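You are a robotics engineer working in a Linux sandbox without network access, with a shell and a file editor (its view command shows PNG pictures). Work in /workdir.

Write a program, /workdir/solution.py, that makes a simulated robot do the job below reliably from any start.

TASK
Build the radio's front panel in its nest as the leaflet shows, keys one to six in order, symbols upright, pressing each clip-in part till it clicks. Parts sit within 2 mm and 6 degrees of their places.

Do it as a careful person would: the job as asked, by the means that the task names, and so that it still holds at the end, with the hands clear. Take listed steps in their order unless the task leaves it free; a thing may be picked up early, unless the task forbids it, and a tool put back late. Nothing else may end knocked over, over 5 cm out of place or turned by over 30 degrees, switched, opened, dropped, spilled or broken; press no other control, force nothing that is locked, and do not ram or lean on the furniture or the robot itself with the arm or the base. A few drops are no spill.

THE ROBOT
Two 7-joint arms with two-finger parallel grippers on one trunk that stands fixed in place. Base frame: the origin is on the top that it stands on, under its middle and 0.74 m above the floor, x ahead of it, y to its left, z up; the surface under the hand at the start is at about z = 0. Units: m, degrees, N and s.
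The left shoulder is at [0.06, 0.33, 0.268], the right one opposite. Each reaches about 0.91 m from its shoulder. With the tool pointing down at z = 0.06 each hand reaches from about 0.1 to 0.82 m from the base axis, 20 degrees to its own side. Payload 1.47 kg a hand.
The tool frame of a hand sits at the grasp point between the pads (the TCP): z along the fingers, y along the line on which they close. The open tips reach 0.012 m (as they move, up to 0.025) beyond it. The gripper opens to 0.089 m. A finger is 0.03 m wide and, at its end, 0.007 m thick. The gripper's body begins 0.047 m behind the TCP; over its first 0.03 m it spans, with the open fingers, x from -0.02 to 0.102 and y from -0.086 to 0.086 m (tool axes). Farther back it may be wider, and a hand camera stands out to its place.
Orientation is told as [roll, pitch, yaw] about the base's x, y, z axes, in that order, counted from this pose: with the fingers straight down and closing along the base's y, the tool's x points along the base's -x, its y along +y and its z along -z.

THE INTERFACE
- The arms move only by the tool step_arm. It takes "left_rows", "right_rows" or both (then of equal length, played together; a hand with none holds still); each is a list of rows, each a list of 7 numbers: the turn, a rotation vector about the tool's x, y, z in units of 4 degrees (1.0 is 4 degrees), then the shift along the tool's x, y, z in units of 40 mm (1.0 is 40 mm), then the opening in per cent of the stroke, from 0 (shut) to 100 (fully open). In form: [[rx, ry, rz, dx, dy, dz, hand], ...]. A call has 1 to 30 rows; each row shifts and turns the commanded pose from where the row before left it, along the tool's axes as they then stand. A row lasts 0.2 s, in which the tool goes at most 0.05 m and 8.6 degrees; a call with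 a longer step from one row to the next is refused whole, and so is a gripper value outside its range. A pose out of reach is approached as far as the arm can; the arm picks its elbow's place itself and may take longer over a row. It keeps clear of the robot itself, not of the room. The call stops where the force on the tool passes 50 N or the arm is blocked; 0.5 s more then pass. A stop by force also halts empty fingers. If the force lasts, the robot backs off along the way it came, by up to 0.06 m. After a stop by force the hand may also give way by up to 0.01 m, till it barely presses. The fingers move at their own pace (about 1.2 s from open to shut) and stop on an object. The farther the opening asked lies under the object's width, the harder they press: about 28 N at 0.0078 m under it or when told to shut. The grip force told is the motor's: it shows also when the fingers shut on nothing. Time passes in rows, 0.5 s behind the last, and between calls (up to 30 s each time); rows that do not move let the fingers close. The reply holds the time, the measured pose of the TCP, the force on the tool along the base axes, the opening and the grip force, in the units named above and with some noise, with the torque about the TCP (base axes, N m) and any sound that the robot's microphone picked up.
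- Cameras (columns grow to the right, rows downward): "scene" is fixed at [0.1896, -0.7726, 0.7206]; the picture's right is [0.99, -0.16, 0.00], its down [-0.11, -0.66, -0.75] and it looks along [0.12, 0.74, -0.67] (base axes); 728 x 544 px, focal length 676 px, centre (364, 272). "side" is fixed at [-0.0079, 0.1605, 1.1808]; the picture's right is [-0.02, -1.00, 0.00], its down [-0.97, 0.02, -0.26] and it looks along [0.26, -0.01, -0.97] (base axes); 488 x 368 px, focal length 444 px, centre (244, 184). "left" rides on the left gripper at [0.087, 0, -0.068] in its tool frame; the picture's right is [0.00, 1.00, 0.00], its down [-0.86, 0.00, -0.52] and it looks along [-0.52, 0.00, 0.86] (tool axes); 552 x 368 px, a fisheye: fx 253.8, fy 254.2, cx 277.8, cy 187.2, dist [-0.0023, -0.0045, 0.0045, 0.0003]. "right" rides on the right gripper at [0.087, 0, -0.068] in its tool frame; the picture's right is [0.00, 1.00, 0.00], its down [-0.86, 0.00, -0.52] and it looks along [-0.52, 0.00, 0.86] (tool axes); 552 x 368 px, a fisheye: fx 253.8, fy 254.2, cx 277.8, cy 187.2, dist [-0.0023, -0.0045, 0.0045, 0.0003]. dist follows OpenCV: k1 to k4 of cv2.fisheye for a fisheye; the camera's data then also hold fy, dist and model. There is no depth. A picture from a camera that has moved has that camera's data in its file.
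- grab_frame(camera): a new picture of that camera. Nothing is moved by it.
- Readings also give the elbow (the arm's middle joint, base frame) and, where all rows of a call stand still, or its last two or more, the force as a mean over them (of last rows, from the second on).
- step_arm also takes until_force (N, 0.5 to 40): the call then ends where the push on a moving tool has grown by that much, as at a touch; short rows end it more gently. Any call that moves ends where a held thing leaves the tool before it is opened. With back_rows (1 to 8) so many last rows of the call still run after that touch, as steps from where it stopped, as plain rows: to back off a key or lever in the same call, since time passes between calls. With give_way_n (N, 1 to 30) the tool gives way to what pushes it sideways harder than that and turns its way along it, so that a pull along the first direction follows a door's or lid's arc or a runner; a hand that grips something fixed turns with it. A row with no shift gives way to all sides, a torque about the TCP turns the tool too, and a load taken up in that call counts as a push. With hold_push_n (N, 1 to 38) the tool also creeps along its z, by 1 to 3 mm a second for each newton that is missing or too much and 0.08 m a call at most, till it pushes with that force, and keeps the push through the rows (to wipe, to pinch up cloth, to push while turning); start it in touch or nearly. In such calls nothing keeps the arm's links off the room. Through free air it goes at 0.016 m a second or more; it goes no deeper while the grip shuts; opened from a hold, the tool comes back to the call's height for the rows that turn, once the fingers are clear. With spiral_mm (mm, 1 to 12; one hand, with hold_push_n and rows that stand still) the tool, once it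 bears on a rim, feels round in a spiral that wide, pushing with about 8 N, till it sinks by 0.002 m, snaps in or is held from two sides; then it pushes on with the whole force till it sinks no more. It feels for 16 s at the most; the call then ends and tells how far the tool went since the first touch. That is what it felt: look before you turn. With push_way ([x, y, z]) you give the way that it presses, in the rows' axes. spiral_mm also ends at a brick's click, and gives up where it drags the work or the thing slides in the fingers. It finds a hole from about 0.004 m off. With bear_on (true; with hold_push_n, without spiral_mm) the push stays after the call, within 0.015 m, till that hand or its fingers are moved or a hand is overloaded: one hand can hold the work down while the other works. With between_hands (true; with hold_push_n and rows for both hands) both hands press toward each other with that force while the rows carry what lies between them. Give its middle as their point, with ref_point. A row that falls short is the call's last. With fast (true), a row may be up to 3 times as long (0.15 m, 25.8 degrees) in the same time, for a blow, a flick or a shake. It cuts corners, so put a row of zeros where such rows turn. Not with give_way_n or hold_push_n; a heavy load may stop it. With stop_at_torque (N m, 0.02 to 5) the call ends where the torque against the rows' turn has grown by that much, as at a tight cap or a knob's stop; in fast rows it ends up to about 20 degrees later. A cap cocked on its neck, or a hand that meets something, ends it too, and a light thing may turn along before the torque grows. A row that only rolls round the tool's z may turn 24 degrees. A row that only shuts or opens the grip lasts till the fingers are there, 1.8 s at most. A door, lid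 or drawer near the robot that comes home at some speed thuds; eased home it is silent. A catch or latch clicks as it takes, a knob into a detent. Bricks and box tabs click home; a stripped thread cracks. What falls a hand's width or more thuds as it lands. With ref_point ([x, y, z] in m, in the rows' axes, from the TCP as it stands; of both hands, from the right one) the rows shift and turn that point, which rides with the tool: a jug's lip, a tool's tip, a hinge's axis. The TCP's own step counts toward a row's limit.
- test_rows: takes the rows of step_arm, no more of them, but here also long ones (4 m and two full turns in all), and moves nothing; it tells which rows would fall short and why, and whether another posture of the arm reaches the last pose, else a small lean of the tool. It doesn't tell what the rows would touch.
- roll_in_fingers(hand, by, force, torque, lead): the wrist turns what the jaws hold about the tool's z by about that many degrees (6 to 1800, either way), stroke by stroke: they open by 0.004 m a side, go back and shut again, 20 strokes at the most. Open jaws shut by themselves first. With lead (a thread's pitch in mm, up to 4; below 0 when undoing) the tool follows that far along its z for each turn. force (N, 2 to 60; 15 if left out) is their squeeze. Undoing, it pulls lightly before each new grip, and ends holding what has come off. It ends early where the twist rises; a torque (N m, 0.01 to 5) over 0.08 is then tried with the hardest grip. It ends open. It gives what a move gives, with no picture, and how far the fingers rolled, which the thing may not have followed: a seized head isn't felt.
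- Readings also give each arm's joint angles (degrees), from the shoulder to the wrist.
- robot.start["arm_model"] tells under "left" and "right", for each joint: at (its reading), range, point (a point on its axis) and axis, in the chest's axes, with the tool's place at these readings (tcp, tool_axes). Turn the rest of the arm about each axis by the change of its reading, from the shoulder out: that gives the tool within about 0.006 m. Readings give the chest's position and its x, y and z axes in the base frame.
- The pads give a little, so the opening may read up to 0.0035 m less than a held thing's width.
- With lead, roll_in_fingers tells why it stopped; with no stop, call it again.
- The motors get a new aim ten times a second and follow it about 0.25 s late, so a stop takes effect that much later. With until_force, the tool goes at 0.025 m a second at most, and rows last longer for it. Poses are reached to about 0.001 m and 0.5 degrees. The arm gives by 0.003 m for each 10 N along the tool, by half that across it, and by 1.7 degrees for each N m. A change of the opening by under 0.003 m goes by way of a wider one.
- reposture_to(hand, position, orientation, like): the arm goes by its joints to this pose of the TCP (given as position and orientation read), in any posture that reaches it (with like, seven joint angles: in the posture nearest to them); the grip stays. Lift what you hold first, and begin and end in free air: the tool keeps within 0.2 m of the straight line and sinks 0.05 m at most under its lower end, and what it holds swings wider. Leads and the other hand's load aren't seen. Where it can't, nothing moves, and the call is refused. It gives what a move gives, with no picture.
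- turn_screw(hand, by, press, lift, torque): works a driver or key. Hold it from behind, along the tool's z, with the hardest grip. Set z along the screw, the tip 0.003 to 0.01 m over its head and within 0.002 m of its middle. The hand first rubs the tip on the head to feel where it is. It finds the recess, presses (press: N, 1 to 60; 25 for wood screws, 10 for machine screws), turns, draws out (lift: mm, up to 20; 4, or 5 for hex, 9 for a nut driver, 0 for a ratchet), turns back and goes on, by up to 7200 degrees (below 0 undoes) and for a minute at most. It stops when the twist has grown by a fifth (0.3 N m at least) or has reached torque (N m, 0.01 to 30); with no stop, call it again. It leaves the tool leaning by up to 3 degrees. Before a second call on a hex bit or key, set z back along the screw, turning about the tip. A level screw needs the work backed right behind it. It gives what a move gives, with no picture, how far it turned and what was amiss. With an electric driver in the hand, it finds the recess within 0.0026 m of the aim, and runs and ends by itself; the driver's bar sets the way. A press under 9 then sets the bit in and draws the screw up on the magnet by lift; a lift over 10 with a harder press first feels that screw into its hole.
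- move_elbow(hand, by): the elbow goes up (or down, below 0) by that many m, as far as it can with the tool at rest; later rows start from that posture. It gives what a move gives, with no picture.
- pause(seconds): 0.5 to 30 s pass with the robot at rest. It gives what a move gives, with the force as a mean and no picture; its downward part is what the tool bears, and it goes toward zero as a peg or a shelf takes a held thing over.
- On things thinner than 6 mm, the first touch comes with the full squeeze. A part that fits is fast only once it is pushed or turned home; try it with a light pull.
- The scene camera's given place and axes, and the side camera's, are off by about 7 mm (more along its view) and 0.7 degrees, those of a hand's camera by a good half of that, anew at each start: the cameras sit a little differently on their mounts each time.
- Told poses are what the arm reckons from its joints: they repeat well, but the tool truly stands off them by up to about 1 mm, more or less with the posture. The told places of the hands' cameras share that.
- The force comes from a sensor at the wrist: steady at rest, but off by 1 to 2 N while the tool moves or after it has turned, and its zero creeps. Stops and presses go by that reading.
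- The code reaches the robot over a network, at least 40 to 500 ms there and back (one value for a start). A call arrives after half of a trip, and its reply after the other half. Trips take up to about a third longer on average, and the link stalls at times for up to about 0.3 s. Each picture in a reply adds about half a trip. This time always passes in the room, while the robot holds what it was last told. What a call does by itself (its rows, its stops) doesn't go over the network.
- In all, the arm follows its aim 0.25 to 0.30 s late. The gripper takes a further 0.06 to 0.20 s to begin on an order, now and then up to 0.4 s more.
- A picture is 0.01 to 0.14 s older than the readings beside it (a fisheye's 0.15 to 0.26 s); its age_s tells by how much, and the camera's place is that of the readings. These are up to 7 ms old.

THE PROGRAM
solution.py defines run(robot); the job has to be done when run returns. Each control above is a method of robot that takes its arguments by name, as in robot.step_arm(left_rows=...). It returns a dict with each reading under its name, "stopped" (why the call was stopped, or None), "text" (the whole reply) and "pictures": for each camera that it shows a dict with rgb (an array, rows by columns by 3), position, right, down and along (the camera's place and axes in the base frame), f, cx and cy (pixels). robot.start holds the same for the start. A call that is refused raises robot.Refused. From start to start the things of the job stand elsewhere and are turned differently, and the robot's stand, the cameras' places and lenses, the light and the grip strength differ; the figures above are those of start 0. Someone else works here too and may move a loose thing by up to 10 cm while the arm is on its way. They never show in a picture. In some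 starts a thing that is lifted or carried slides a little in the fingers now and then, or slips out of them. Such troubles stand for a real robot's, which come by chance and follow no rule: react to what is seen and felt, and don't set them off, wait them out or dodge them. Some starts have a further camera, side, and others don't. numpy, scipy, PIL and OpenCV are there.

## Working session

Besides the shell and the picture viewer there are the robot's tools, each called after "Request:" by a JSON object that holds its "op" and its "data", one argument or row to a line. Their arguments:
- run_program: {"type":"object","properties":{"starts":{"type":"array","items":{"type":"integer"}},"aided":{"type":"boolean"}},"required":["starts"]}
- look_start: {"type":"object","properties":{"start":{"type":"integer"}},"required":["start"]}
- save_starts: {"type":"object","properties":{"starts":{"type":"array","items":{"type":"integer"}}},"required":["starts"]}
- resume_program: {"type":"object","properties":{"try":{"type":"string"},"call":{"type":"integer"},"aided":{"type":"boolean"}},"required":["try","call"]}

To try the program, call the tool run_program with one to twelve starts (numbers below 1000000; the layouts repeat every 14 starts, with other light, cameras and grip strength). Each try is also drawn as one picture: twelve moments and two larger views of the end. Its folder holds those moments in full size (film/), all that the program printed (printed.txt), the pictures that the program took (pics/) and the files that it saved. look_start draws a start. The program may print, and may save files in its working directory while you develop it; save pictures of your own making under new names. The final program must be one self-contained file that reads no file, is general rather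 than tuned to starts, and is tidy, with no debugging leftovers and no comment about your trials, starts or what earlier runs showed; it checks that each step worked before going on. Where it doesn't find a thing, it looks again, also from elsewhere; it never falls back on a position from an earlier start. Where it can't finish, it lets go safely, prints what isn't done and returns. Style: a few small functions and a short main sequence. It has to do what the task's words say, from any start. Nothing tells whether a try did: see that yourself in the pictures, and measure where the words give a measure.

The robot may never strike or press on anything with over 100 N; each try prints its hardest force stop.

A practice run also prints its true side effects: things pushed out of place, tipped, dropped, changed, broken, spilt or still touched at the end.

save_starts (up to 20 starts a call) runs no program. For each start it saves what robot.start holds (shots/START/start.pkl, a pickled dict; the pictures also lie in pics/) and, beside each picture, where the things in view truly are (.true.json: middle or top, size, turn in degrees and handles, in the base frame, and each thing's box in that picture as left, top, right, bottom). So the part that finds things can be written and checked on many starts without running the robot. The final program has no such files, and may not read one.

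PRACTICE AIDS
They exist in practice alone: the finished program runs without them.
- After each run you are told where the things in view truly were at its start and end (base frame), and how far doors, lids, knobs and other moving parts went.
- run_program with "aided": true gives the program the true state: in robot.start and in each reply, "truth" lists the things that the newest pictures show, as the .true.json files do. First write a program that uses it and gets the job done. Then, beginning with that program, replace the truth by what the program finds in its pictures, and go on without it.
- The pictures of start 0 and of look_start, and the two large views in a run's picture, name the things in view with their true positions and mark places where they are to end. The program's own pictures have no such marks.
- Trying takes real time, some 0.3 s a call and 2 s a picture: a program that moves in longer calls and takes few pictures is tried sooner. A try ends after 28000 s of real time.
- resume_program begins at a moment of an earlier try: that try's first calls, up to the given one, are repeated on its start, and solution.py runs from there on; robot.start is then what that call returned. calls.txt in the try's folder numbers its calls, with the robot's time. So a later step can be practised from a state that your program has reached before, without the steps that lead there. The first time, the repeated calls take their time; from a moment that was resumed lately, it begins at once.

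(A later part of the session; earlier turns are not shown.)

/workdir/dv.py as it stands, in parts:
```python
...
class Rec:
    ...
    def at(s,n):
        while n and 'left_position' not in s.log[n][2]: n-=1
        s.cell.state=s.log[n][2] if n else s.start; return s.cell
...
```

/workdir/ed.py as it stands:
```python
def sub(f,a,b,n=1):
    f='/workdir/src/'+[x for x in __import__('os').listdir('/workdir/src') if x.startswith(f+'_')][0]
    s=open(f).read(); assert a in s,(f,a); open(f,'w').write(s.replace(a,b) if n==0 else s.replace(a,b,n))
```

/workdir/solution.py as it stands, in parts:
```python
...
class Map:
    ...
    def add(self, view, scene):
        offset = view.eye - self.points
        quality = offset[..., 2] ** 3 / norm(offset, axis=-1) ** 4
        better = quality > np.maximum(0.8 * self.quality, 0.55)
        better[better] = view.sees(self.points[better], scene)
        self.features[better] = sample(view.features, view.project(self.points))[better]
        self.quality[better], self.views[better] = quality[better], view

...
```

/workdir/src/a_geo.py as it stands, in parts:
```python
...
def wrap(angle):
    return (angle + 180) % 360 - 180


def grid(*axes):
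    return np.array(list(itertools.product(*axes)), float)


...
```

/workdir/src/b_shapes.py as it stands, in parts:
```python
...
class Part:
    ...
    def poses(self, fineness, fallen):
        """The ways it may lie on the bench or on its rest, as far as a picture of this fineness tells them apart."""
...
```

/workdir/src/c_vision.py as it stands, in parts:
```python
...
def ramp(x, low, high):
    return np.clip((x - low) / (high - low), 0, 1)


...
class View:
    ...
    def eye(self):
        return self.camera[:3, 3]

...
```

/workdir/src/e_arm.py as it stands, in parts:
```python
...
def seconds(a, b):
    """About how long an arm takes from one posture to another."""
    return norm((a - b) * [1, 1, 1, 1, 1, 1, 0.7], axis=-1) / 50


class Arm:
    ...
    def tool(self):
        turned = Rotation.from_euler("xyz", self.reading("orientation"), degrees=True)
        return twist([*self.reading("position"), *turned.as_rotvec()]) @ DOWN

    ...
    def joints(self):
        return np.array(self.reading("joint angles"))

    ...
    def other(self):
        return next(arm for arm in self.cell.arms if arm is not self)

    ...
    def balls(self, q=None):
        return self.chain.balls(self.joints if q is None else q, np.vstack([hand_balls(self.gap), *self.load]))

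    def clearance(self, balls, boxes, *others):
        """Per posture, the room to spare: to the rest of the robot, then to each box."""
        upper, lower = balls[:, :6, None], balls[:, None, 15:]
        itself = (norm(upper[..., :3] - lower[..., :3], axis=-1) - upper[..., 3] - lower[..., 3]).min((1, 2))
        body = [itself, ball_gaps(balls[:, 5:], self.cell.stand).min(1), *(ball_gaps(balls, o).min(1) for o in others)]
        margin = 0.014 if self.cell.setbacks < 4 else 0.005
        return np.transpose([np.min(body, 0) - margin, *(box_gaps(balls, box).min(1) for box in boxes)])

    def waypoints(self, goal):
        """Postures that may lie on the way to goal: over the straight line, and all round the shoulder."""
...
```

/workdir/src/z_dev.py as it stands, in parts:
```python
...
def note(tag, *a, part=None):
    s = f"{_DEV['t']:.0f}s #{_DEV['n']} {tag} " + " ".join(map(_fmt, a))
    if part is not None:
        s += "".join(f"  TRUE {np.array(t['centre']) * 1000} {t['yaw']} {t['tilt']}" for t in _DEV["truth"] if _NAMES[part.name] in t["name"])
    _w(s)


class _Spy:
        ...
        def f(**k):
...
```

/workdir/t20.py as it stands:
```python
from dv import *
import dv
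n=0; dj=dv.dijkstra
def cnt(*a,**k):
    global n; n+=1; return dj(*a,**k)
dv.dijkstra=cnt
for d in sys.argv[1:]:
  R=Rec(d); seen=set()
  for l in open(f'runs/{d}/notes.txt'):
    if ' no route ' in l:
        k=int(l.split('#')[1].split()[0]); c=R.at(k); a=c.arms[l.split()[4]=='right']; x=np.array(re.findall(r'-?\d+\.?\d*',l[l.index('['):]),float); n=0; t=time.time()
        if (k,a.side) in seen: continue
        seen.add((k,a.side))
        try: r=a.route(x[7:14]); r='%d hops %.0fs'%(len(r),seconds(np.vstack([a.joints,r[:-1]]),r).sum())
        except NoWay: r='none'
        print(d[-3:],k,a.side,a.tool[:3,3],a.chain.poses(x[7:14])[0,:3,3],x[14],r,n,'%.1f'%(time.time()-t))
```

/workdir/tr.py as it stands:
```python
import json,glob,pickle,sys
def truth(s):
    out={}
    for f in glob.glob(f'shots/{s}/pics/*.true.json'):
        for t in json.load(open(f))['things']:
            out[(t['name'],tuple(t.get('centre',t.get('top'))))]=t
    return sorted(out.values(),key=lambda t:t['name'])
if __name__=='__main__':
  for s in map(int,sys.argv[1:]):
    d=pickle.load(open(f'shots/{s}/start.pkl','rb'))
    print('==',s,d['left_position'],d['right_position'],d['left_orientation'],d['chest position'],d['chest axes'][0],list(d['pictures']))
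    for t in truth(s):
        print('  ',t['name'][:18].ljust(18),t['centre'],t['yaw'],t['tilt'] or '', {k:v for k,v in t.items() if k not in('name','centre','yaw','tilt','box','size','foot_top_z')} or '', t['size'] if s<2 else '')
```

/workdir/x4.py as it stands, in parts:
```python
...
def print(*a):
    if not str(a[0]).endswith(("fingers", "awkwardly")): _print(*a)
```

```bash
cd /workdir && python3 - <<'E'
from ed import sub
sub('e','''        """Postures that may lie on the way to goal: over the straight line, and all round the shoulder."""''',
'''        """Postures that may lie on the way to goal: over the straight line, beside its ends, and all round the shoulder."""''')
sub('e','''        return np.vstack([q[reached], *(np.c_[self.stations[:, :6], np.full(len(self.stations), roll)]
                                        for roll in (self.joints[6], goal[6]))])''','''        aside = grid((-30, -15, 0, 15, 30), (-8, -20), [0], (-10, 5), [0], [0], [0])
        nodes = np.vstack([q[reached], self.joints + aside, goal + aside,
                           *(self.stations * [1, 1, 1, 1, 1, 1, 0] + end * np.eye(7)[6] for end in (self.joints, goal))])
        return nodes[self.chain.allows(nodes)]''')
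sub('d','''        middle = self.range.mean(1)
        q = wrap(q - middle) + middle
        reached = (abs(q - middle) < np.ptp(self.range, axis=1) / 2 - 5).all(1)
''','''        q = wrap(q - self.range.mean(1)) + self.range.mean(1)
        reached = self.allows(q)
''')
sub('d','''    def guess(self''','''    def allows(self, q):
        return ((q > self.range[:, 0] + 5) & (q < self.range[:, 1] - 5)).all(1)

    def guess(self''')
sub('e','''        cost = 1 + seconds(nodes[:, None], nodes)
''','''        apart = seconds(nodes[:, None], nodes)
        cost = 1 + apart
''')
sub('e','''                cost[i, j] = cost[j, i] = np.inf
''','''                doubt = 3 * np.exp(-np.add.outer(apart[i], apart[j]) / 2)  # like hops are likely to be blocked too
                doubt[i, j] = np.inf
                cost += doubt + doubt.T
''')
E
python3 t20.py 024_start176 024_start181 024_start168 022_start141 | head -30
```

```text
176 334 left [ 0.21 -0.13  0.1 ] [-0.18  0.07  0.06] 0.006 none 582 8.2
176 335 left [ 0.21 -0.13  0.1 ] [-0.23  0.    0.09] 0.009 none 441 7.5
176 336 right [-0.19 -0.76  0.13] [-0.23  0.    0.09] 0.009 none 600 15.6
176 336 left [0.17 0.14 0.38] [-0.2   0.07  0.06] 0.0 none 512 6.3
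176 387 left [-0.13  0.27  0.09] [-0.08  0.36  0.25] 0.036 none 600 13.3
176 488 left [-0.04  0.24  0.22] [-0.21  0.05  0.08] 0.001 none 241 5.0
176 496 left [-0.04  0.24  0.22] [-0.17  0.05  0.13] 0.004 none 505 14.7
176 517 left [-0.04  0.24  0.22] [-0.13  0.44  0.38] 0.031 none 600 12.2
181 332 left [0.49 0.08 0.38] [-0.11  0.01  0.18] 0.003 none 137 2.0
141 319 right [ 0.49 -0.08  0.25] [-0.37 -0.58  0.13] 0.066 none 600 10.6
141 382 right [-0.37 -0.58  0.13] [ 0.49 -0.08  0.25] 0.065 none 600 11.1
141 384 right [-0.37 -0.58  0.13] [ 0.49 -0.08  0.25] 0.051 none 600 11.8
141 386 right [-0.37 -0.58  0.13] [ 0.49 -0.08  0.38] 0.046 none 600 11.2
141 389 right [-0.37 -0.58  0.13] [ 0.49 -0.08  0.25] 0.045 none 600 10.9
```

```bash
cd /workdir && grep -h "no route" runs/024_start176/notes.txt runs/022_start141/notes.txt | awk '!s[$2 $5]++' | sed 's/\.[0-9]* / /g; s/  */ /g' | cut -c1-120; python3 - <<'E'
from dv import *
R=Rec('024_start176'); c=R.at(517); a=c.arms[0]; print(a.chain.range.T, a.other.tool[:3,3],a.other.joints)
q=a.stations; sp=a.clearance(a.balls(q),c.airspace,a.other.balls()); P=a.chain.poses(q)[:,:3,3]-a.chain.shoulder*[1,1,0]
for z in (.13,.25,.38):
  for r in (.22,.35,.5):
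    m=(abs(P[:,2]-z)<.01)&(abs(norm(P[:,:2],axis=1)-r)<.01); print(z,r,' '.join('%d:%d(%d)'%(q[i,0],sp[i].min()*1000,sp[i].argmin()) for i in np.flatnonzero(m)))
E
```

```text
606s #334 no route left [ 67 19 0 112 11 59 33.9] [133 -3 0 152 -0 31 53.09] 0.006
620s #335 no route left [ 67 19 0 112 11 59 33.9] [133 16 1 118 -8 59 159.99] 0.009
630s #336 no route right [-116 12 -3 118 0 48 119.3] [134 12 2 126 -19 50 130.92] 0.009
630s #336 no route left [ 58 -48 0 130 0 98 -1.3] [103 -1 31 149 1 31 73.56] 0.000
734s #387 no route left [158 -28 8 166 -0 56 165.3] [-164 -57 4 154 -2 98 156.85] 0.036
917s #488 no route left [135 -42 11 152 -2 99 161.5] [164 -1 -30 145 -1 35 94.58] 0.001
937s #496 no route left [135 -42 11 152 -2 99 161.5] [ 140 -22 -10 164 -54 21 -102.38] 0.004
999s #517 no route left [135 -42 11 152 -2 99 161.5] [-149 -48 0 130 0 98 120 ] 0.031
608s #319 no route right [ 27 5 3 107 -0 68 120.2] [-150 12 -0 118 0 49 120.01] 0.066
767s #382 no route right [-147 12 -2 118 0 49 119.4] [ 30 4 -0 107 0 67 120.01] 0.065
796s #384 no route right [-147 12 -2 118 0 49 119.4] [ 30 4 -0 107 0 67 120.01] 0.051
821s #386 no route right [-147 12 -2 118 0 49 119.3] [ 30 5 -0 85 0 89 120.01] 0.046
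856s #389 no route right [-147 12 -2 118 0 49 119.3] [ 30 4 -0 107 0 67 120.01] 0.045
[[-175. -116. -175.   -3. -175.  -95. -175.]
 [ 175.  118.  175.  181.  175.  178.  175.]] [-0.17  0.02  0.1 ] [149.2  13.2 -15.4 123.9 -22.6  60.9 -43.6]
0.13 0.22 150:-16(4) 120:-8(2) 90:1(2) 60:60(3) 30:48(3) 0:-1(2) -29:-82(2) -59:-82(2) -89:-1(2) -119:-25(3) -149:-25(3)
0.13 0.35 150:-78(4) 120:-36(0) 90:-24(0) 60:52(10) 30:-38(8) 0:-93(2) -29:-207(2) -59:-207(2) -89:-92(2) -119:-150(3) -149:-150(3)
0.13 0.5 150:-138(4) 120:-71(0) 90:-20(0) 60:41(10) 30:-86(8) 0:-199(2) -29:-352(2) -59:-352(2) -89:-198(2) -119:-295(3) -149:-295(3)
0.25 0.22 150:-20(2) 120:-30(2) 90:-14(2) 60:36(3) 30:26(3) 0:-1(2) -29:-82(2) -59:-82(2) -89:-1(2) -119:-25(3) -149:-25(3)
0.25 0.35 150:-78(4) 120:-52(0) 90:0(0) 60:66(0) 30:27(8) 0:-93(2) -29:-207(2) -59:-207(2) -89:-92(2) -119:-150(3) -149:-150(3)
0.25 0.5 150:-138(4) 120:-67(0) 90:-41(0) 60:66(0) 30:-43(8) 0:-199(2) -29:-352(2) -59:-352(2) -89:-198(2) -119:-295(3) -149:-295(3)
0.38 0.22 150:-16(4) 120:-8(2) 90:1(2) 60:56(3) 30:48(3) 0:-1(2) -29:-82(2) -59:-82(2) -89:-1(2) -119:-25(3) -149:-25(3)
0.38 0.35 150:-78(4) 120:-58(0) 90:25(0) 60:66(0) 30:66(0) 0:-93(2) -29:-207(2) -59:-207(2) -89:-92(2) -119:-150(3) -149:-150(3)
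0.38 0.5 150:-138(4) 120:-73(0) 90:-63(0) 60:66(0) 30:34(2) 0:-199(2) -29:-352(2) -59:-352(2) -89:-198(2) -119:-295(3) -149:-295(3)
```

```bash
cd /workdir && python3 - <<'E'
from dv import *
for d,n in (('022_start141',382),('024_start176',336)):
  R=Rec(d); c=R.at(n); a=c.arms[1]; print(a.other.tool[:3,3],a.other.joints, a.clearance(a.balls(),c.airspace,a.other.balls())*1000)
  q=a.stations; sp=a.clearance(a.balls(q),c.airspace,a.other.balls()); P=a.chain.poses(q)[:,:3,3]-a.chain.shoulder*[1,1,0]
  for z in (.13,.38):
   for r in (.22,.35,.5):
    m=(abs(P[:,2]-z)<.01)&(abs(norm(P[:,:2],axis=1)-r)<.01); print(z,r,' '.join('%d:%d(%d)'%(q[i,0],sp[i].min()*1000,sp[i].argmin()) for i in np.flatnonzero(m)))
E
```

```text
[ 0.18 -0.3   0.11] [70.2 34.2  3.  94.5 34.9 45.5 88.8] [[ 46.17 104.88 664.76 545.76 305.76 559.03 275.35 279.51 513.63  69.88 234.35]]
0.13 0.22 149:62(0) 119:25(0) 89:7(0) 59:-47(0) 29:-86(0) 0:-11(0) -30:13(0) -60:-13(0) -90:-11(0) -120:1(0) -150:-22(0)
0.13 0.35 149:65(0) 119:-33(0) 89:-15(0) 59:-76(0) 29:-37(0) 0:23(0) -30:13(0) -60:-13(0) -90:-11(0) -120:15(0) -150:47(0)
0.13 0.5 149:-71(4) 119:-71(0) 89:-27(0) 59:-35(0) 29:3(8) 0:46(0) -30:13(0) -60:-13(0) -90:-12(0) -120:15(0) -150:47(0)
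0.38 0.22 149:62(0) 119:-3(0) 89:29(0) 59:-26(0) 29:-32(0) 0:31(0) -30:13(0) -60:-13(0) -90:-11(0) -120:1(0) -150:-22(0)
0.38 0.35 149:61(0) 119:-58(0) 89:-38(0) 59:-48(0) 29:47(0) 0:46(0) -30:13(0) -60:-13(0) -90:-11(0) -120:15(0) -150:47(0)
0.38 0.5 150:-71(4) 120:-41(0) 90:-46(0) 60:1(0) 30:64(0) 0:46(0) -29:13(0) -59:-13(0) -89:-12(0) -119:15(0) -149:47(0)
[0.17 0.14 0.38] [ 58.1 -48.4   0.9 130.3   0.8  98.   -1.3] [[ 66.   104.63 629.46 667.3  427.3  486.53 253.2  255.96 441.18  69.63 209.51]]
0.13 0.22 149:65(0) 119:24(0) 89:27(0) 59:39(10) 29:39(10) 0:45(10) -30:65(0) -60:65(0) -90:65(0) -120:65(0) -150:65(0)
0.13 0.35 149:65(0) 119:-34(0) 89:-16(0) 59:39(10) 29:39(10) 0:50(10) -30:65(0) -60:65(0) -90:65(0) -120:65(0) -150:65(0)
0.13 0.5 149:-68(4) 119:-71(0) 89:-34(0) 59:19(0) 29:-21(8) 0:66(0) -30:66(0) -60:66(0) -90:66(0) -120:66(0) -150:66(0)
0.38 0.22 149:65(0) 119:-3(0) 89:65(0) 59:59(0) 29:65(0) 0:65(0) -30:65(0) -60:65(0) -90:65(0) -120:65(0) -150:65(0)
0.38 0.35 149:61(0) 119:-58(0) 89:17(0) 59:6(0) 29:65(0) 0:65(0) -30:65(0) -60:65(0) -90:65(0) -120:65(0) -150:65(0)
0.38 0.5 149:-68(4) 119:-41(0) 89:-35(0) 59:14(0) 29:66(0) 0:66(0) -30:66(0) -60:66(0) -90:66(0) -120:66(0) -150:66(0)
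```

```bash
cd /workdir && python3 - <<'E'
from ed import sub
sub('e','''        cost = 1 + apart
''','''        cost = 1 + apart + 30 * ramp(abs(nodes[:, None, 0] - nodes[:, 0]), 95, 150)
        cost[0, 1] = cost[1, 0] = 1
''')
sub('e','range(600 if','range(300 if')
sub('e','(0.22, 0.35, 0.5)','(0.19, 0.33, 0.5)')
E
python3 t20.py 024_start176 024_start181 | head -30
```

```text
176 334 left [ 0.21 -0.13  0.1 ] [-0.18  0.07  0.06] 0.006 none 300 4.4
176 335 left [ 0.21 -0.13  0.1 ] [-0.23  0.    0.09] 0.009 none 300 4.9
176 336 right [-0.19 -0.76  0.13] [-0.23  0.    0.09] 0.009 none 300 10.0
176 336 left [0.17 0.14 0.38] [-0.2   0.07  0.06] 0.0 none 300 4.7
176 387 left [-0.13  0.27  0.09] [-0.08  0.36  0.25] 0.036 none 300 7.4
176 488 left [-0.04  0.24  0.22] [-0.21  0.05  0.08] 0.001 none 181 3.6
176 496 left [-0.04  0.24  0.22] [-0.17  0.05  0.13] 0.004 none 300 8.3
176 517 left [-0.04  0.24  0.22] [-0.13  0.44  0.38] 0.031 3 hops 7s 101 2.6
181 332 left [0.49 0.08 0.38] [-0.11  0.01  0.18] 0.003 none 141 2.1
```

```bash
cd /workdir && python3 - <<'E'
from dv import *
R=Rec('024_start176'); c=R.at(336); a=c.arms[1]; goal=np.array([134.85,12.12,2.71,126.3,-19.15,50.,130.92]); o=a.other.balls()
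room=lambda q:a.clearance(a.balls(q),c.airspace,o)
W=a.waypoints(goal); W=W[room(W).min(1)>0]; print(len(W),room(goal)*1000)
def why(p,b):
    q=np.linspace(p,b,int(abs(b-p).max()/2)+3); path=a.chain.poses(q)[:,:3,3]; s=room(q); return '%.0f(%d) dev %.0f sink %.0f'%(s.min()*1000,s.min(0).argmin(),1000*norm(path-np.linspace(path[0],path[-1],len(q)),axis=1).max(),1000*(path[[0,-1],2].min()-path[:,2].min()))
for w in W[np.argsort(seconds(W,goal))][:24]: print(w.round(),why(w,goal),'|',why(np.array([30,-25,0,115,0,90,120]),w))
E
```

```text
185 [[ 31.76  60.77 575.86 248.63   8.63 629.25 295.95 301.31 494.24  25.77 257.5 ]]
[135.  11.   3. 126. -19.  51. 130.] 9(4) dev 0 sink 0 | -63(0) dev 181 sink 0
[135.   8.   3. 124. -17.  56. 129.] 8(4) dev 1 sink 0 | -64(0) dev 175 sink 0
[135.   4.   3. 131. -19.  50. 131.] 9(4) dev 1 sink 0 | -78(0) dev 173 sink 0
[150.   4.   3. 131. -19.  50. 131.] 9(4) dev 4 sink 0 | -75(0) dev 214 sink 0
[135.  -8.   3. 131. -19.  50. 131.] 5(0) dev 4 sink 0 | -71(0) dev 169 sink 0
[134.   2.   4. 118. -15.  68. 125.] 4(4) dev 5 sink 0 | -77(0) dev 162 sink 0
[150.  -8.   3. 131. -19.  50. 131.] 9(4) dev 8 sink 0 | -85(0) dev 210 sink 0
[165.   4.   3. 131. -19.  50. 131.] 9(4) dev 15 sink 0 | -83(0) dev 258 sink 0
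[165.   4.   3. 116. -19.  50. 131.] -7(4) dev 25 sink 0 | -78(0) dev 291 sink 0
[165.  -8.   3. 131. -19.  50. 131.] 9(4) dev 19 sink 0 | -75(0) dev 256 sink 0
[165.  -8.   3. 116. -19.  50. 131.] -10(4) dev 35 sink 0 | -80(0) dev 284 sink 0
[150. -19.  -0. 153.  -0.  45. 131.] 9(4) dev 12 sink 0 | -82(0) dev 194 sink 0
[150. -19.  -0. 153.  -0.  45. 119.] 9(4) dev 12 sink 0 | -82(0) dev 194 sink 0
[150. -28.  -0. 140.  -0.  68. 131.] 9(4) dev 19 sink 0 | -64(0) dev 174 sink 0
[150. -28.  -0. 140.  -0.  68. 119.] 9(4) dev 19 sink 0 | -64(0) dev 174 sink 0
[150. -28.  -0. 118.  -0.  90. 131.] 9(4) dev 36 sink 0 | -60(0) dev 168 sink 0
[150. -28.  -0. 118.  -0.  90. 119.] 9(4) dev 36 sink 0 | -59(0) dev 168 sink 0
[ 90. -28.  -0. 140.  -0.  68. 131.] -78(0) dev 47 sink 0 | 1(0) dev 51 sink 0
[ 90. -28.  -0. 140.  -0.  68. 119.] -78(0) dev 47 sink 0 | 1(0) dev 51 sink 0
[ 90. -28.  -0. 118.  -0.  90. 131.] -76(0) dev 65 sink 0 | -0(0) dev 45 sink 0
[ 90. -28.  -0. 118.  -0.  90. 119.] -76(0) dev 65 sink 0 | -2(0) dev 45 sink 0
[ 60.  12.  -0. 118.  -0.  49. 131.] -64(0) dev 90 sink 0 | 14(0) dev 44 sink 0
[ 60.  12.  -0. 118.  -0.  49. 119.] -64(0) dev 90 sink 0 | 14(0) dev 44 sink 0
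[120. -54.  -0. 133.  -0. 101. 131.] -38(0) dev 66 sink 0 | 49(0) dev 93 sink 0
```

```bash
cd /workdir && python3 - <<'E'
from ed import sub
sub('e','''        cost = 1 + apart + 30 * ramp(abs(nodes[:, None, 0] - nodes[:, 0]), 95, 150)
        cost[0, 1] = cost[1, 0] = 1
''','''        swing = abs(nodes[:, None, 0] - nodes[:, 0]) / 50
        cost = 1 + apart
''')
sub('e','''                doubt = 3 * np.exp(-np.add.outer(apart[i], apart[j]) / 2)  # like hops are likely to be blocked too
                doubt[i, j] = np.inf
''','''                doubt = DA * np.exp(-np.add.outer(apart[i], apart[j]) / DB) + DC * swing ** 2  # like hops are likely to be blocked too
                doubt[i, j] = np.inf
''')
E
sed -i 's/^dv.dijkstra=cnt/dv.dijkstra=cnt; dv.DA,dv.DB,dv.DC=eval(os.environ.get("D","0,1,0"))/' t20.py
for D in 10,0.3,0.01 10,0.15,0.02; do (D=$D python3 t20.py 024_start176 024_start181 | awk '{print $2,$3,$(NF-4),$(NF-3),$(NF-2),$(NF-1),$NF}' > /tmp/$D.txt) & done; wait; paste /tmp/10,*.txt
```

```text
334 left 0.06] 0.006 none 300 2.4	334 left 0.06] 0.006 none 300 3.3
335 left 0.09] 0.009 none 300 3.7	335 left 0.09] 0.009 none 300 3.9
336 right 10 hops 8s 47 1.0	336 right 6 hops 8s 28 0.8
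336 left 0.06] 0.0 none 300 2.7	336 left 0.06] 0.0 none 300 2.6
387 left 7 hops 7s 25 0.8	387 left 4 hops 7s 27 0.7
488 left 0.08] 0.001 none 181 3.6	488 left 0.08] 0.001 none 181 3.6
496 left 0.13] 0.004 none 300 6.4	496 left 0.13] 0.004 none 300 6.2
517 left 6 hops 7s 27 0.8	517 left 3 hops 7s 13 0.5
332 left 0.18] 0.003 none 141 2.4	332 left 0.18] 0.003 none 141 2.3
```

```bash
cd /workdir && python3 - <<'E'
from ed import sub
sub('e','''        apart = seconds(nodes[:, None], nodes)
        swing = abs(nodes[:, None, 0] - nodes[:, 0]) / 50
        cost = 1 + apart
''','''        cost, swing = 1 + seconds(nodes[:, None], nodes), nodes[:, None, 0] - nodes[:, 0]
''')
sub('e','''                doubt = DA * np.exp(-np.add.outer(apart[i], apart[j]) / DB) + DC * swing ** 2  # like hops are likely to be blocked too
                doubt[i, j] = np.inf
                cost += doubt + doubt.T
''','''                cost[i, j] = cost[j, i] = np.inf
            cost += (swing / 500) ** 2  # the more is in the way, the more short hops are preferred
''')
sub('e','range(300 if','range(150 if')
E
python3 t20.py 024_start176 024_start181 | awk '{print $2,$3,$(NF-4),$(NF-3),$(NF-2),$(NF-1),$NF}'; (timeout 400 python3 mock.py 13 > /tmp/m6.txt 2>&1 &) ; timeout 400 python3 mock.py 8 | tail -12; sleep 20; tail -12 /tmp/m6.txt
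```

```text
334 left 0.06] 0.006 none 150 1.2
335 left 0.09] 0.009 none 150 1.8
336 right 0.09] 0.009 none 150 2.4
336 left 0.06] 0.0 none 150 1.3
387 left 6 hops 7s 77 1.4
488 left 0.08] 0.001 none 150 2.2
496 left 0.13] 0.004 none 150 3.1
517 left 4 hops 7s 66 0.9
332 left 0.18] 0.003 none 141 2.3
right ring: no hand can get there
The front panel is built.
dev: robot time 393.7 real 208 cpu 202 MB 366
left ring: no hand can get there
left ring: no hand can get there
left ring: no hand can get there
The front panel is built.
dev: robot time 428.6 real 215 cpu 206 MB 367
```

```bash
cd /workdir && sed -i 's#(swing / 500)#(swing / 300)#' src/e_arm.py && python3 t20.py 024_start176 | grep hops | awk '{print $2,$3,$(NF-4),$(NF-3),$(NF-2),$(NF-1),$NF}'; for m in 8 13; do awk '/== left ring/{f=1} /== left knob/{f=0} f' /tmp/mock$m/notes.txt | grep -v "^      \.\|variant\|examine" | sed 's/\([0-9]\)\.[0-9]* /\1 /g; s/  */ /g' | cut -c1-120 | awk '!s[$2 $3 $5]++' | head -30; echo; done
```

```text
336 right 10 hops 8s 125 1.9
387 left 6 hops 7s 49 0.9
517 left 6 hops 7s 46 0.7
280s #273 == left ring 
280s #273 guess 0 [ 0 -0 0 ] 0 [ 0 -0 0.01]
282s #276 close <26 -97 0 | 0 0 4.3> 0 0 1 0
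289s #281 hover <25 -97 4 | 0 0 7.1> 0 left <1 3 28 | 0 -15 72.0> 18 True
299s #290 down [ 0 0 -1.]
300s #292 done 
300s #292 == right ring 
300s #292 guess 0 [ 0 -0 0 ] 0 [-0 0 0.01]
300s #292 no route left [ 71 22 -0 107 2 64 6.87] [130 18 4 94 -14 97 157.46] 0.016
305s #295 guess 0 [ 0 -0 0 ] 0 [-0 0 0.01]
305s #295 no route left [ 82 -10 -8 114 23 94 -128.27] [131 -40 1 152 -3 52 14.28] 0.012
320s #303 guess 0 [-0 0 0 ] 0 [0 0 0.01]
324s #306 close <-173 23 0 | 0 0 2.6> 0 0 1 0
326s #310 hover <-173 23 4 | 0 0 0.5> 0 right <-1 -1 29 | 0 30 -144.0> 37 True
332s #315 no route right [131 8 8 131 -38 54 130 ] [ 19 -7 10 148 -24 60 145.34] 0.007
340s #321 put down [ 0 -0 0 ] 0.000
342s #324 TROUBLE no hand can get there
342s #324 == right ring 
342s #324 guess 0 [ 0 -0 0 ] 0 [0 0 0.01]
343s #327 close <18 -166 0 | 0 0 -4.9> 0 0 1 0
346s #331 hover <18 -166 4 | 0 0 -5.7> 0 right <1 -3 28 | 0 15 108.0> 18 True
356s #339 down [0 0 0.]
357s #341 done 

302s #278 == left ring 
302s #278 guess 0 [-0 -0 0 ] 0 [-0 -0 0.01]
302s #278 no route left [ 59 21 0 111 -0 47 14.45] [146 34 -25 101 -4 72 144.39] 0.004
317s #287 close <-69 -60 0 | 0 0 -3.3> 0 0 1 0
317s #287 TROUBLE no hand can get there
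317s #287 == left ring 
317s #287 guess 0 [-0 -0 0 ] 0 [0 0 0.01]
318s #290 close <-69 -60 0 | 0 0 -3.2> 0 0 1 0
318s #290 TROUBLE no hand can get there
318s #290 == left ring 
318s #290 guess 0 [-0 -0 0 ] 0 [0 0 0.01]
320s #293 close <-69 -60 0 | 0 0 -3.2> 0 0 1 0
320s #293 TROUBLE no hand can get there
320s #293 == left ring 
320s #293 guess 0 [-0 -0 0 ] 0 [0 0 0.01]
322s #296 close <-69 -60 0 | 0 0 -3.2> 0 0 1 0
328s #301 no route left [ 30 -18 0 153 0 45 0 ] [117 -24 12 153 -30 44 -89.65] 0.004
340s #311 study <-69 -60 3 | -0 0 164.1> 0 0 0 0
342s #315 hover <-69 -59 3 | -0 0 165.8> 0 right <0 2 29 | 0 -30 -108.0> 37 True
346s #319 no route right [113 -29 26 169 -30 35 -75.78] [ 60 -13 11 154 -20 62 -31.92] 0.007
353s #325 down [ 0 0 -1.33]
354s #327 done 
354s #327 == right ring 
354s #327 guess 0 [ 0 -0 0 ] 0 [-0 0 0.01]
362s #332 guess 0 [-0 0 0 ] 0 [0 0 0.01]
365s #336 close <-46 225 0 | 0 0 -4.3> 0 0 1 0
381s #344 hover <-46 224 4 | 0 0 0.4> 0 right <0 0 25 | 0 0 90.0> 0 True
392s #353 down [-0 0 -1.]
393s #355 done 
```

```bash
cd /workdir && wc -l src/*.py && cat mk.sh && grep -c "note(" src/*.py && ls
```

```text
   78 src/a_geo.py
  179 src/b_shapes.py
  286 src/c_vision.py
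  108 src/d_kin.py
  199 src/e_arm.py
  145 src/f_cell.py
  179 src/g_find.py
  303 src/h_job.py
   77 src/z_dev.py
 1554 total
#!/bin/sh
cd /workdir; cat src/[a-h]_*.py src/z_dev.py "$@" > solution.py
src/a_geo.py:0
src/b_shapes.py:0
src/c_vision.py:0
src/d_kin.py:0
src/e_arm.py:2
src/f_cell.py:0
src/g_find.py:10
src/h_job.py:11
src/z_dev.py:2
an3.py
cal28.pkl
dv.py
ed.py
exp2.py
exp3.py
exp_head.py
glyphs.pkl
held.py
kin.py
lib0.py
m1.py
m10.py
m2.py
m3.py
m4.py
m5.py
m6.py
m7.py
m8.py
m9.py
mk.sh
mock.py
nd.sh
nestpar.pkl
nt.sh
par28b.pkl
par28cam.pkl
par28tool.pkl
pics
runs
sh.sh
shots
solution.py
src
src_bak_0500
src_bak_0930
start0
t1.py
t10.py
t11.py
t12.py
t13.py
t14.py
t15.py
t16.py
t17.py
t18.py
t19.py
t2.py
t20.py
t3.py
t4.py
t5.py
t6.py
t7.py
t8.py
t9.py
tr.py
ut.py
v
vis.py
x1.py
x2.py
x3.py
x4.py
x_common.py
```

```bash
cd /workdir && cat src/h_*.py
```

```text
# ---------------------------------------------------------------- handling

SLACK = 0.01  # the fingers open this much wider than a part


@dataclass
class Hold:
    """A way to hold a part."""

    tool: np.ndarray  # the tool's pose in the part's frame
    width: float
    cost: float
    fits: bool        # whether the part can be seated from it


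def holds(part, T):
    """The ways to take the part from above as it lies at T.  On a tipped part, they best lean toward its top."""
    face = FACES[(T @ FACES)[:, 2, 2].argmax()]
    upright = face[2, 2] > 0.5
    sides = (part.size[0], part.across) if upright else abs(part.size @ face[:3, :3])
    origin = pose(*np.multiply(part.tips, MM)) if upright else pose(*part.middle) @ face @ pose(z=(2 - sides[2] / 2) * MM)
    yaws = ANY_WAY if upright and part.turns == ANY_WAY else (0, 90, 180, 270)
    for yaw, pitch, shift in grid(yaws, (0, -15, 15, -30, 30), (0,) if yaws == ANY_WAY else (0, -0.3, 0.3)):
        length, width = sides[1::-1] if yaw % 180 else sides[:2]
        fits = upright and width == part.across and not (shift and part.clips)
        corner = np.sign(pitch) * part.size[2] * (0.8 - abs(pitch) / 75) * MM  # where the fingers' lower corner goes
        tips = origin @ pose(yaw=yaw) @ pose(shift * min(length, 100) * MM + corner)
        tips[0, 3] -= origin[0, 3] if upright and not fits else 0
        tool = tips @ turn(pitch=pitch) @ pose(-0.015 * np.sign(pitch), 0, fingertip(width * MM)) @ DOWN
        lean = abs(pitch) / part.size[2]
        if upright:
            cost = 10 * lean + 10 * abs(shift) + 20 * (not fits)
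        else:
            cost = 2 * lean + (5 - length / 10) * abs(shift) - 400 * max(apply(tool, (0.03, 0, -0.06))[2], 0)
        if width < 70:
            yield Hold(tool, width * MM, cost, fits)


def levelled(part, T):
    """The pose to grasp a part in that leans sideways on the bench: level, and as low as its lower edge."""
    if tilt(T) > 25 or apply(T, outline(part.shape))[:, 2].min() > 0.003:
        return T
    tips = pose(*np.multiply(part.tips, MM))
    return pose(z=-abs(T[2, 1]) * part.across / 2 * MM) @ T @ tips @ turn(roll=-np.degrees(T[2, 1])) @ inv(tips)


def make_room(cell, view, part, T, holds):
    """The holds, raised so that the fingers clear the bench and the panel, and dearer where other things are in their way."""
    feet = np.array([apply(T @ hold.tool, grid(np.linspace(-0.015, 0.015, 9), np.outer((-1, 1), hold.width / 2 + np.linspace(0.002, 0.014, 7)).flat,
                                               [fingertip(hold.width)])) for hold in holds])
    clutter = np.mean(sample(view.features[..., 0], view.project(feet)) * view.sees(feet, [(part.shape, T), *cell.scene]), 1)
    rises = np.maximum((heights(cell.built, feet) - feet[..., 2]).max(1), 0)
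    return [replace(hold, tool=inv(T) @ pose(z=rise) @ T @ hold.tool, cost=hold.cost + 25 * ramp(crowd, 0.03, 0.15) + 40 * crowd + 5000 * rise)
            for hold, crowd, rise in zip(holds, clutter, rises)]


def seatings(cell, arm, part, hold):
    """The ways to bring the part, so held, to its seat, and the tool's poses over it and when it is home."""
    homes = part.seats(arm.nest) @ hold.tool
    above = pose(z=CARRY - part.seat[2] * MM) @ homes
    return cell.reach(above, pose(z=part.entry * MM) @ homes, 0, hold.width, [arm]), above, homes


def lifted(tool, height):
    """Where the tool comes to by going up a little, and then back along its fingers to this height."""
    return pose(z=0.025) @ tool @ pose(z=(height - 0.025) / min(tool[2, 2], -0.7))


def hover(cell, part, T, view, height):
    """Bring a hand over the part.  Gives the arm and the hold that it is ready for; after setbacks, it tries other holds."""
    choices = make_room(cell, view, part, T, list(holds(part, T)))
    tools = np.array([T @ hold.tool for hold in choices])
    costs = [hold.cost + 3 * max(cell.setbacks - 1, 0) * cell.random.normal() for hold in choices]
    above = np.array([lifted(tool, height) for tool in tools])
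    ways = cell.reach(above, pose(z=0.002) @ tools, np.array(costs), choices[0].width + SLACK, cell.arms)
    ways = ((arm, i, q) for arm, i, q in ways if not choices[i].fits or seatings(cell, arm, part, choices[i])[0])
    arm, index = cell.approach(ways, above)
    arm.grip(choices[index].width + SLACK)
    return arm, choices[index]


def pick(cell, part, T, view):
    """Take the part up.  Gives the arm that has it and how it holds it."""
    height = max(CARRY - apply(T, outline(part.shape))[:, 2].min(), 0.035)
    level = levelled(part, T)
    arm, hold = hover(cell, part, level, view, height)
    view = arm.picture()
    now, share = refine([view], part.shape, T, ON_BENCH, scene=cell.built)
    note(" hover", now @ pose(*part.middle), share, arm.side, hold.tool @ DOWN, hold.cost, hold.fits, part=part)
    if share < 0.45 or norm(now[:3, 3] - T[:3, 3]) > 0.004:
        cell.map.forget(T[:3, 3], extent(part.shape) + STRAY)
        cell.map.add(view, cell.scene)
        raise Trouble("it has been moved")
    now = now @ inv(T) @ level
    target = now @ hold.tool
    arm.slide(pose(z=0.025) @ target)
    arm.push(0.025, 4, 0.003)
    if arm.tool[2, 3] > target[2, 3] + (2 - min(part.tips[2], 0)) * MM:
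        arm.slide(pose(z=0.025) @ target, lifted(target, height))
        raise Trouble("the fingers met something")
    arm.grip(max(hold.width - part.squeeze * MM, 0))
    cell.map.forget(T[:3, 3], 0.012 + extent(part.shape))
    tool = inv(now) @ arm.tool
    tool[:3, 3] -= tool[:3, 1] * (tool[:3, 1] @ (tool[:3, 3] - hold.tool[:3, 3]))  # the fingers centre the part
    arm.carry(part, tool)
    arm.slide(pose(z=0.025) @ target, lifted(target, height))
    return arm, replace(hold, tool=tool)


def let_go(arm, opening):
    """Open the fingers and draw them away."""
    arm.load = []
    arm.grip(opening)
    back = arm.aim @ pose(z=min(arm.aim[2, 3] - CLEAR, -0.02))
    arm.slide(back, pose(z=max(CLEAR - back[2, 3], 0)) @ back)


def hand_over(cell, giver, part, hold):
    """Let the other hand take a tipped part by its top, if it has room to.  Gives the arm that then has it, and its hold."""
    def room(choice):
        a, b = hand_balls(choice.width + SLACK / 2), hand_balls(hold.width)
        return ball_gaps(np.c_[apply(inv(hold.tool) @ choice.tool, a[:, :3]), a[:, 3]], b).min()

    taker, back = giver.other, pose(z=-0.07)
    new = max(holds(part, np.eye(4)), key=lambda choice: min(room(choice), 0.02) - 1e-4 * choice.cost * (1 + tilt(choice.tool @ DOWN)))
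    note(" room", room(new), new.tool @ DOWN)
    if room(new) < 0.005:
        return giver, hold
    poses = np.array([twist([*cell.random.uniform((0.25, -0.15, 0.16), (0.45, 0.15, 0.3)), *spin])
                      for spin in Rotation.random(1500, cell.random).as_rotvec()])
    poses = poses[np.maximum((poses @ hold.tool)[:, 2, 2], (poses @ new.tool)[:, 2, 2]) < 0.25]
    takes = {i: q for _, i, q in cell.reach(poses @ new.tool @ back, poses @ new.tool, 0, new.width, [taker])[::-1]}
    ways = ((arm, i, q) for arm, i, q in cell.reach(poses @ hold.tool, poses @ hold.tool, 0, hold.width, [giver])
            if i in takes and ball_gaps(taker.balls(takes[i][0]), giver.balls(q)).min() > 0.03)
    _, index = cell.approach(ways, poses @ hold.tool)
    taker.grip(new.width + SLACK)
    taker.travel(takes[index][0], poses[index] @ new.tool @ back)
    taker.slide(poses[index] @ new.tool, pace=0.005, until_force=4)
    note(" taker", inv(poses[index] @ new.tool) @ taker.tool)
    if norm((inv(poses[index] @ new.tool) @ taker.tool)[:3, 3]) > 0.002:
        taker.slide(taker.aim @ back)
        return giver, hold
    taker.grip(max(new.width - part.squeeze * MM, 0))
    giver.load = []
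    giver.grip(hold.width + SLACK)
    giver.slide(giver.aim @ back)
    taker.carry(part, new.tool)
    return taker, new


def put_down(cell, arm, part, hold):
    """Put the held part on a clear place, as nearly upright as the hand can hold it there; failing that, straight down."""
    def resting(pitch):
        tool, hand = turn(pitch=pitch) @ DOWN, hand_balls(hold.width + SLACK)
        lying = tool @ inv(hold.tool)
        lowest = apply(lying, outline(part.shape))[:, 2].min()
        fall = max(lowest - min(apply(tool, hand[:, :3])[:, 2] - hand[:, 3]), 0)
        return tilt(lying) + 3000 * fall, pose(*-apply(lying, part.middle)[:2], fall - lowest) @ tool

    _, rest = min(map(resting, (0, 15, -15, 30, -30, 45, -45, 55, -55)), key=lambda way: way[0])
    places, costs = cell.map.clearings(max(extent(part.shape) + 0.025, 0.07))
    tools = np.array([pose(*place[:2], 0, yaw) @ rest for place in places for yaw in range(0, 360, 45)])
    ways = cell.reach(pose(z=CARRY) @ tools, pose(z=0.002) @ tools, 500 * np.repeat(costs, 8), hold.width, [arm])
    try:
        arm.slide(pose(z=0.025) @ tools[cell.approach(ways, pose(z=CARRY) @ tools)[1]])
    except Trouble:
        cell.mislaid = True
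    arm.push(arm.tool[2, 3] - rest[2, 3] + 0.002, 3, 0.002)
    place = apply(arm.tool @ inv(hold.tool), part.middle)
    let_go(arm, hold.width + SLACK)
    note(" put down", place, tilt(rest @ inv(hold.tool)), part=part)
    cell.map.forget(place, extent(part.shape) + 0.06)
    cell.look(place, 0.2 + extent(part.shape))


def press_home(arm, home, clicks):
    """Press ever harder on a part that is nearly home, till one more click is heard.  Tells whether it was."""
    for force in (15, 21, 28):
        if arm.cell.sounds.count("snap") == clicks and arm.tool[2, 3] < home[2, 3] + 0.0045:
            arm.push(0.016, force)
            note(" more", inv(home) @ arm.tool, force, arm.cell.sounds[-12:])
    return arm.cell.sounds.count("snap") > clicks


def lower(arm, part, home):
    """Bring the part down to its seat and, if it clips in, press till it clicks.  Tells whether it is home."""
    entry, clicks = pose(z=part.entry * MM) @ home, arm.cell.sounds.count("snap")
    if arm.slide(pose(z=0.004) @ entry, pace=0.005, until_force=6):
        return False
    arm.slide(entry)
    arm.push(part.entry * MM + 0.006, 9 if part.clips else 3)
    note(" down", (arm.tool - home)[:3, 3] * 1000, part=part)
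    if not part.clips:
        return arm.tool[2, 3] < home[2, 3] + max(part.fall + 1.5, 4) * MM
    if not press_home(arm, home, clicks):
        arm.rub(np.zeros((10, 6)), spiral_mm=3, hold_push_n=12)
        note(" spiral", (arm.tool - home)[:3, 3] * 1000, part=part)
    return press_home(arm, home, clicks)


def seat(cell, arm, part, hold):
    """Carry the held part to its seat, bring it home and let it go."""
    ways, above, homes = seatings(cell, arm, part, hold)
    _, index = cell.approach(ways, above)
    if not lower(arm, part, homes[index]):
        arm.slide(above[index])
        raise Trouble("it does not go into its seat")
    let_go(arm, hold.width + 0.0036)


def tamp(cell, part):
    """With shut fingers, press a part in its seat till it clicks, or rub it about till it lies flat."""
    top = part.seats(cell.nest)[0] @ pose(0, part.tips[1] * MM, part.size[2] * MM + fingertip(0))
    homes = np.array([top @ pose(yaw=yaw) @ DOWN for yaw in (0, 90, 180, 270)])
    above = pose(z=CLEAR - top[2, 3]) @ homes
    arm, index = cell.approach(cell.reach(above, homes, np.array([3, 0, 3, 0]) * part.clips, 0, cell.arms), above)
    arm.grip(0)
    for size in (0,) if part.clips else (0.004, 0.006, 0.008, 0):
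        arm.slide(pose(z=0.016) @ homes[index])
        arm.push(0.02, 3)
        note(" feel", part.name, arm.tool[2, 3] - top[2, 3], part=part)
        if arm.tool[2, 3] < top[2, 3] + 0.001 or not size:
            break
        corners = size * np.array([(0, 0), (0, 1), (0, -1), (0, 0), (1, 0), (-1, 0), (0, 0)])
        arm.rub([(0, 0, 0, *leg / 0.16, 0) for leg in np.diff(corners, axis=0) for _ in range(4)], hold_push_n=4)
    if part.clips:
        press_home(arm, top, cell.sounds.count("snap"))
    cell.mislaid = abs(arm.tool[2, 3] - top[2, 3]) > 0.002
    arm.slide(above[index])
    if cell.mislaid:
        raise Trouble(f"the {part.name} does not lie in its seat")


# ---------------------------------------------------------------- the job

def set_up(cell):
    """Find the nest and the leaflet, and learn how the hands' cameras sit."""
    cell.furnish(find_nest(cell))
    for arm in cell.arms:
        arm.grip(0.03)
    for arm in cell.arms:
        calibrate(cell, arm)
    cell.furnish(cell.arms[0].nest, find_leaflet(cell))


def attempt(cell, part):
    """Find a part, take it and seat it.  One that can't be seated as it is held is put down afresh."""
    T, view = find(cell, part)
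    errors = inv(part.seats(cell.nest)) @ T
    if part.shape is not RING and any((norm(errors[:, :2, 3], axis=1) < 0.003) & (norm(rotvec(errors), axis=1) < 0.2)):
        return tamp(cell, part)
    arm, hold = pick(cell, part, T, view)
    try:
        if tilt(T) > 60:
            arm, hold = hand_over(cell, arm, part, hold)
        if not hold.fits:
            raise Trouble("it lies awkwardly")
        seat(cell, arm, part, hold)
    finally:
        if len(arm.load):
            put_down(cell, arm, part, hold)
    if part.fall:
        tamp(cell, part)


def fit(cell, part):
    """Fit a part, starting over after each setback."""
    for cell.setbacks in range(12):
        cell.fallen = cell.setbacks >= (1 if cell.fallen else 3)
        try:
            note("== " + part.name)
            attempt(cell, part)
            note(" done", part=part)
            return cell.built.append((part.shape, part.seats(cell.nest)[0]))
        except Trouble as trouble:
            note("TROUBLE", trouble, part=part)
            print(f"{part.name}: {trouble}")
    raise Trouble(f"the {part.name} could not be fitted")


def secure(cell, fitted):
    """If a clip was heard to pop, press on the fitted parts, those near the last one first, till all have clicked."""
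    clipped = sorted((part for part in fitted if part.clips), key=lambda part: norm(np.subtract(part.seat, fitted[-1].seat)))
    for part in clipped:
        if cell.sounds.count("snap") - cell.sounds.count("pop") < len(clipped):
            tamp(cell, part)
    cell.sounds = "snap" * len(clipped)


def run(robot):
    cell, fitted = Cell(robot), []
    try:
        set_up(cell)
        for part in PARTS:
            fit(cell, part)
            secure(cell, [*fitted, part])
            fitted.append(part)
        print("The front panel is built.")
    except Trouble as trouble:
        print(f"Stopped, as {trouble}.  Not done: {', '.join(part.name for part in PARTS[len(fitted):])}.")
    for arm in cell.arms if cell.map else ():
        with suppress(Trouble):
            arm.give_way(np.r_[cell.nest[:3, 3], 0.16])
```

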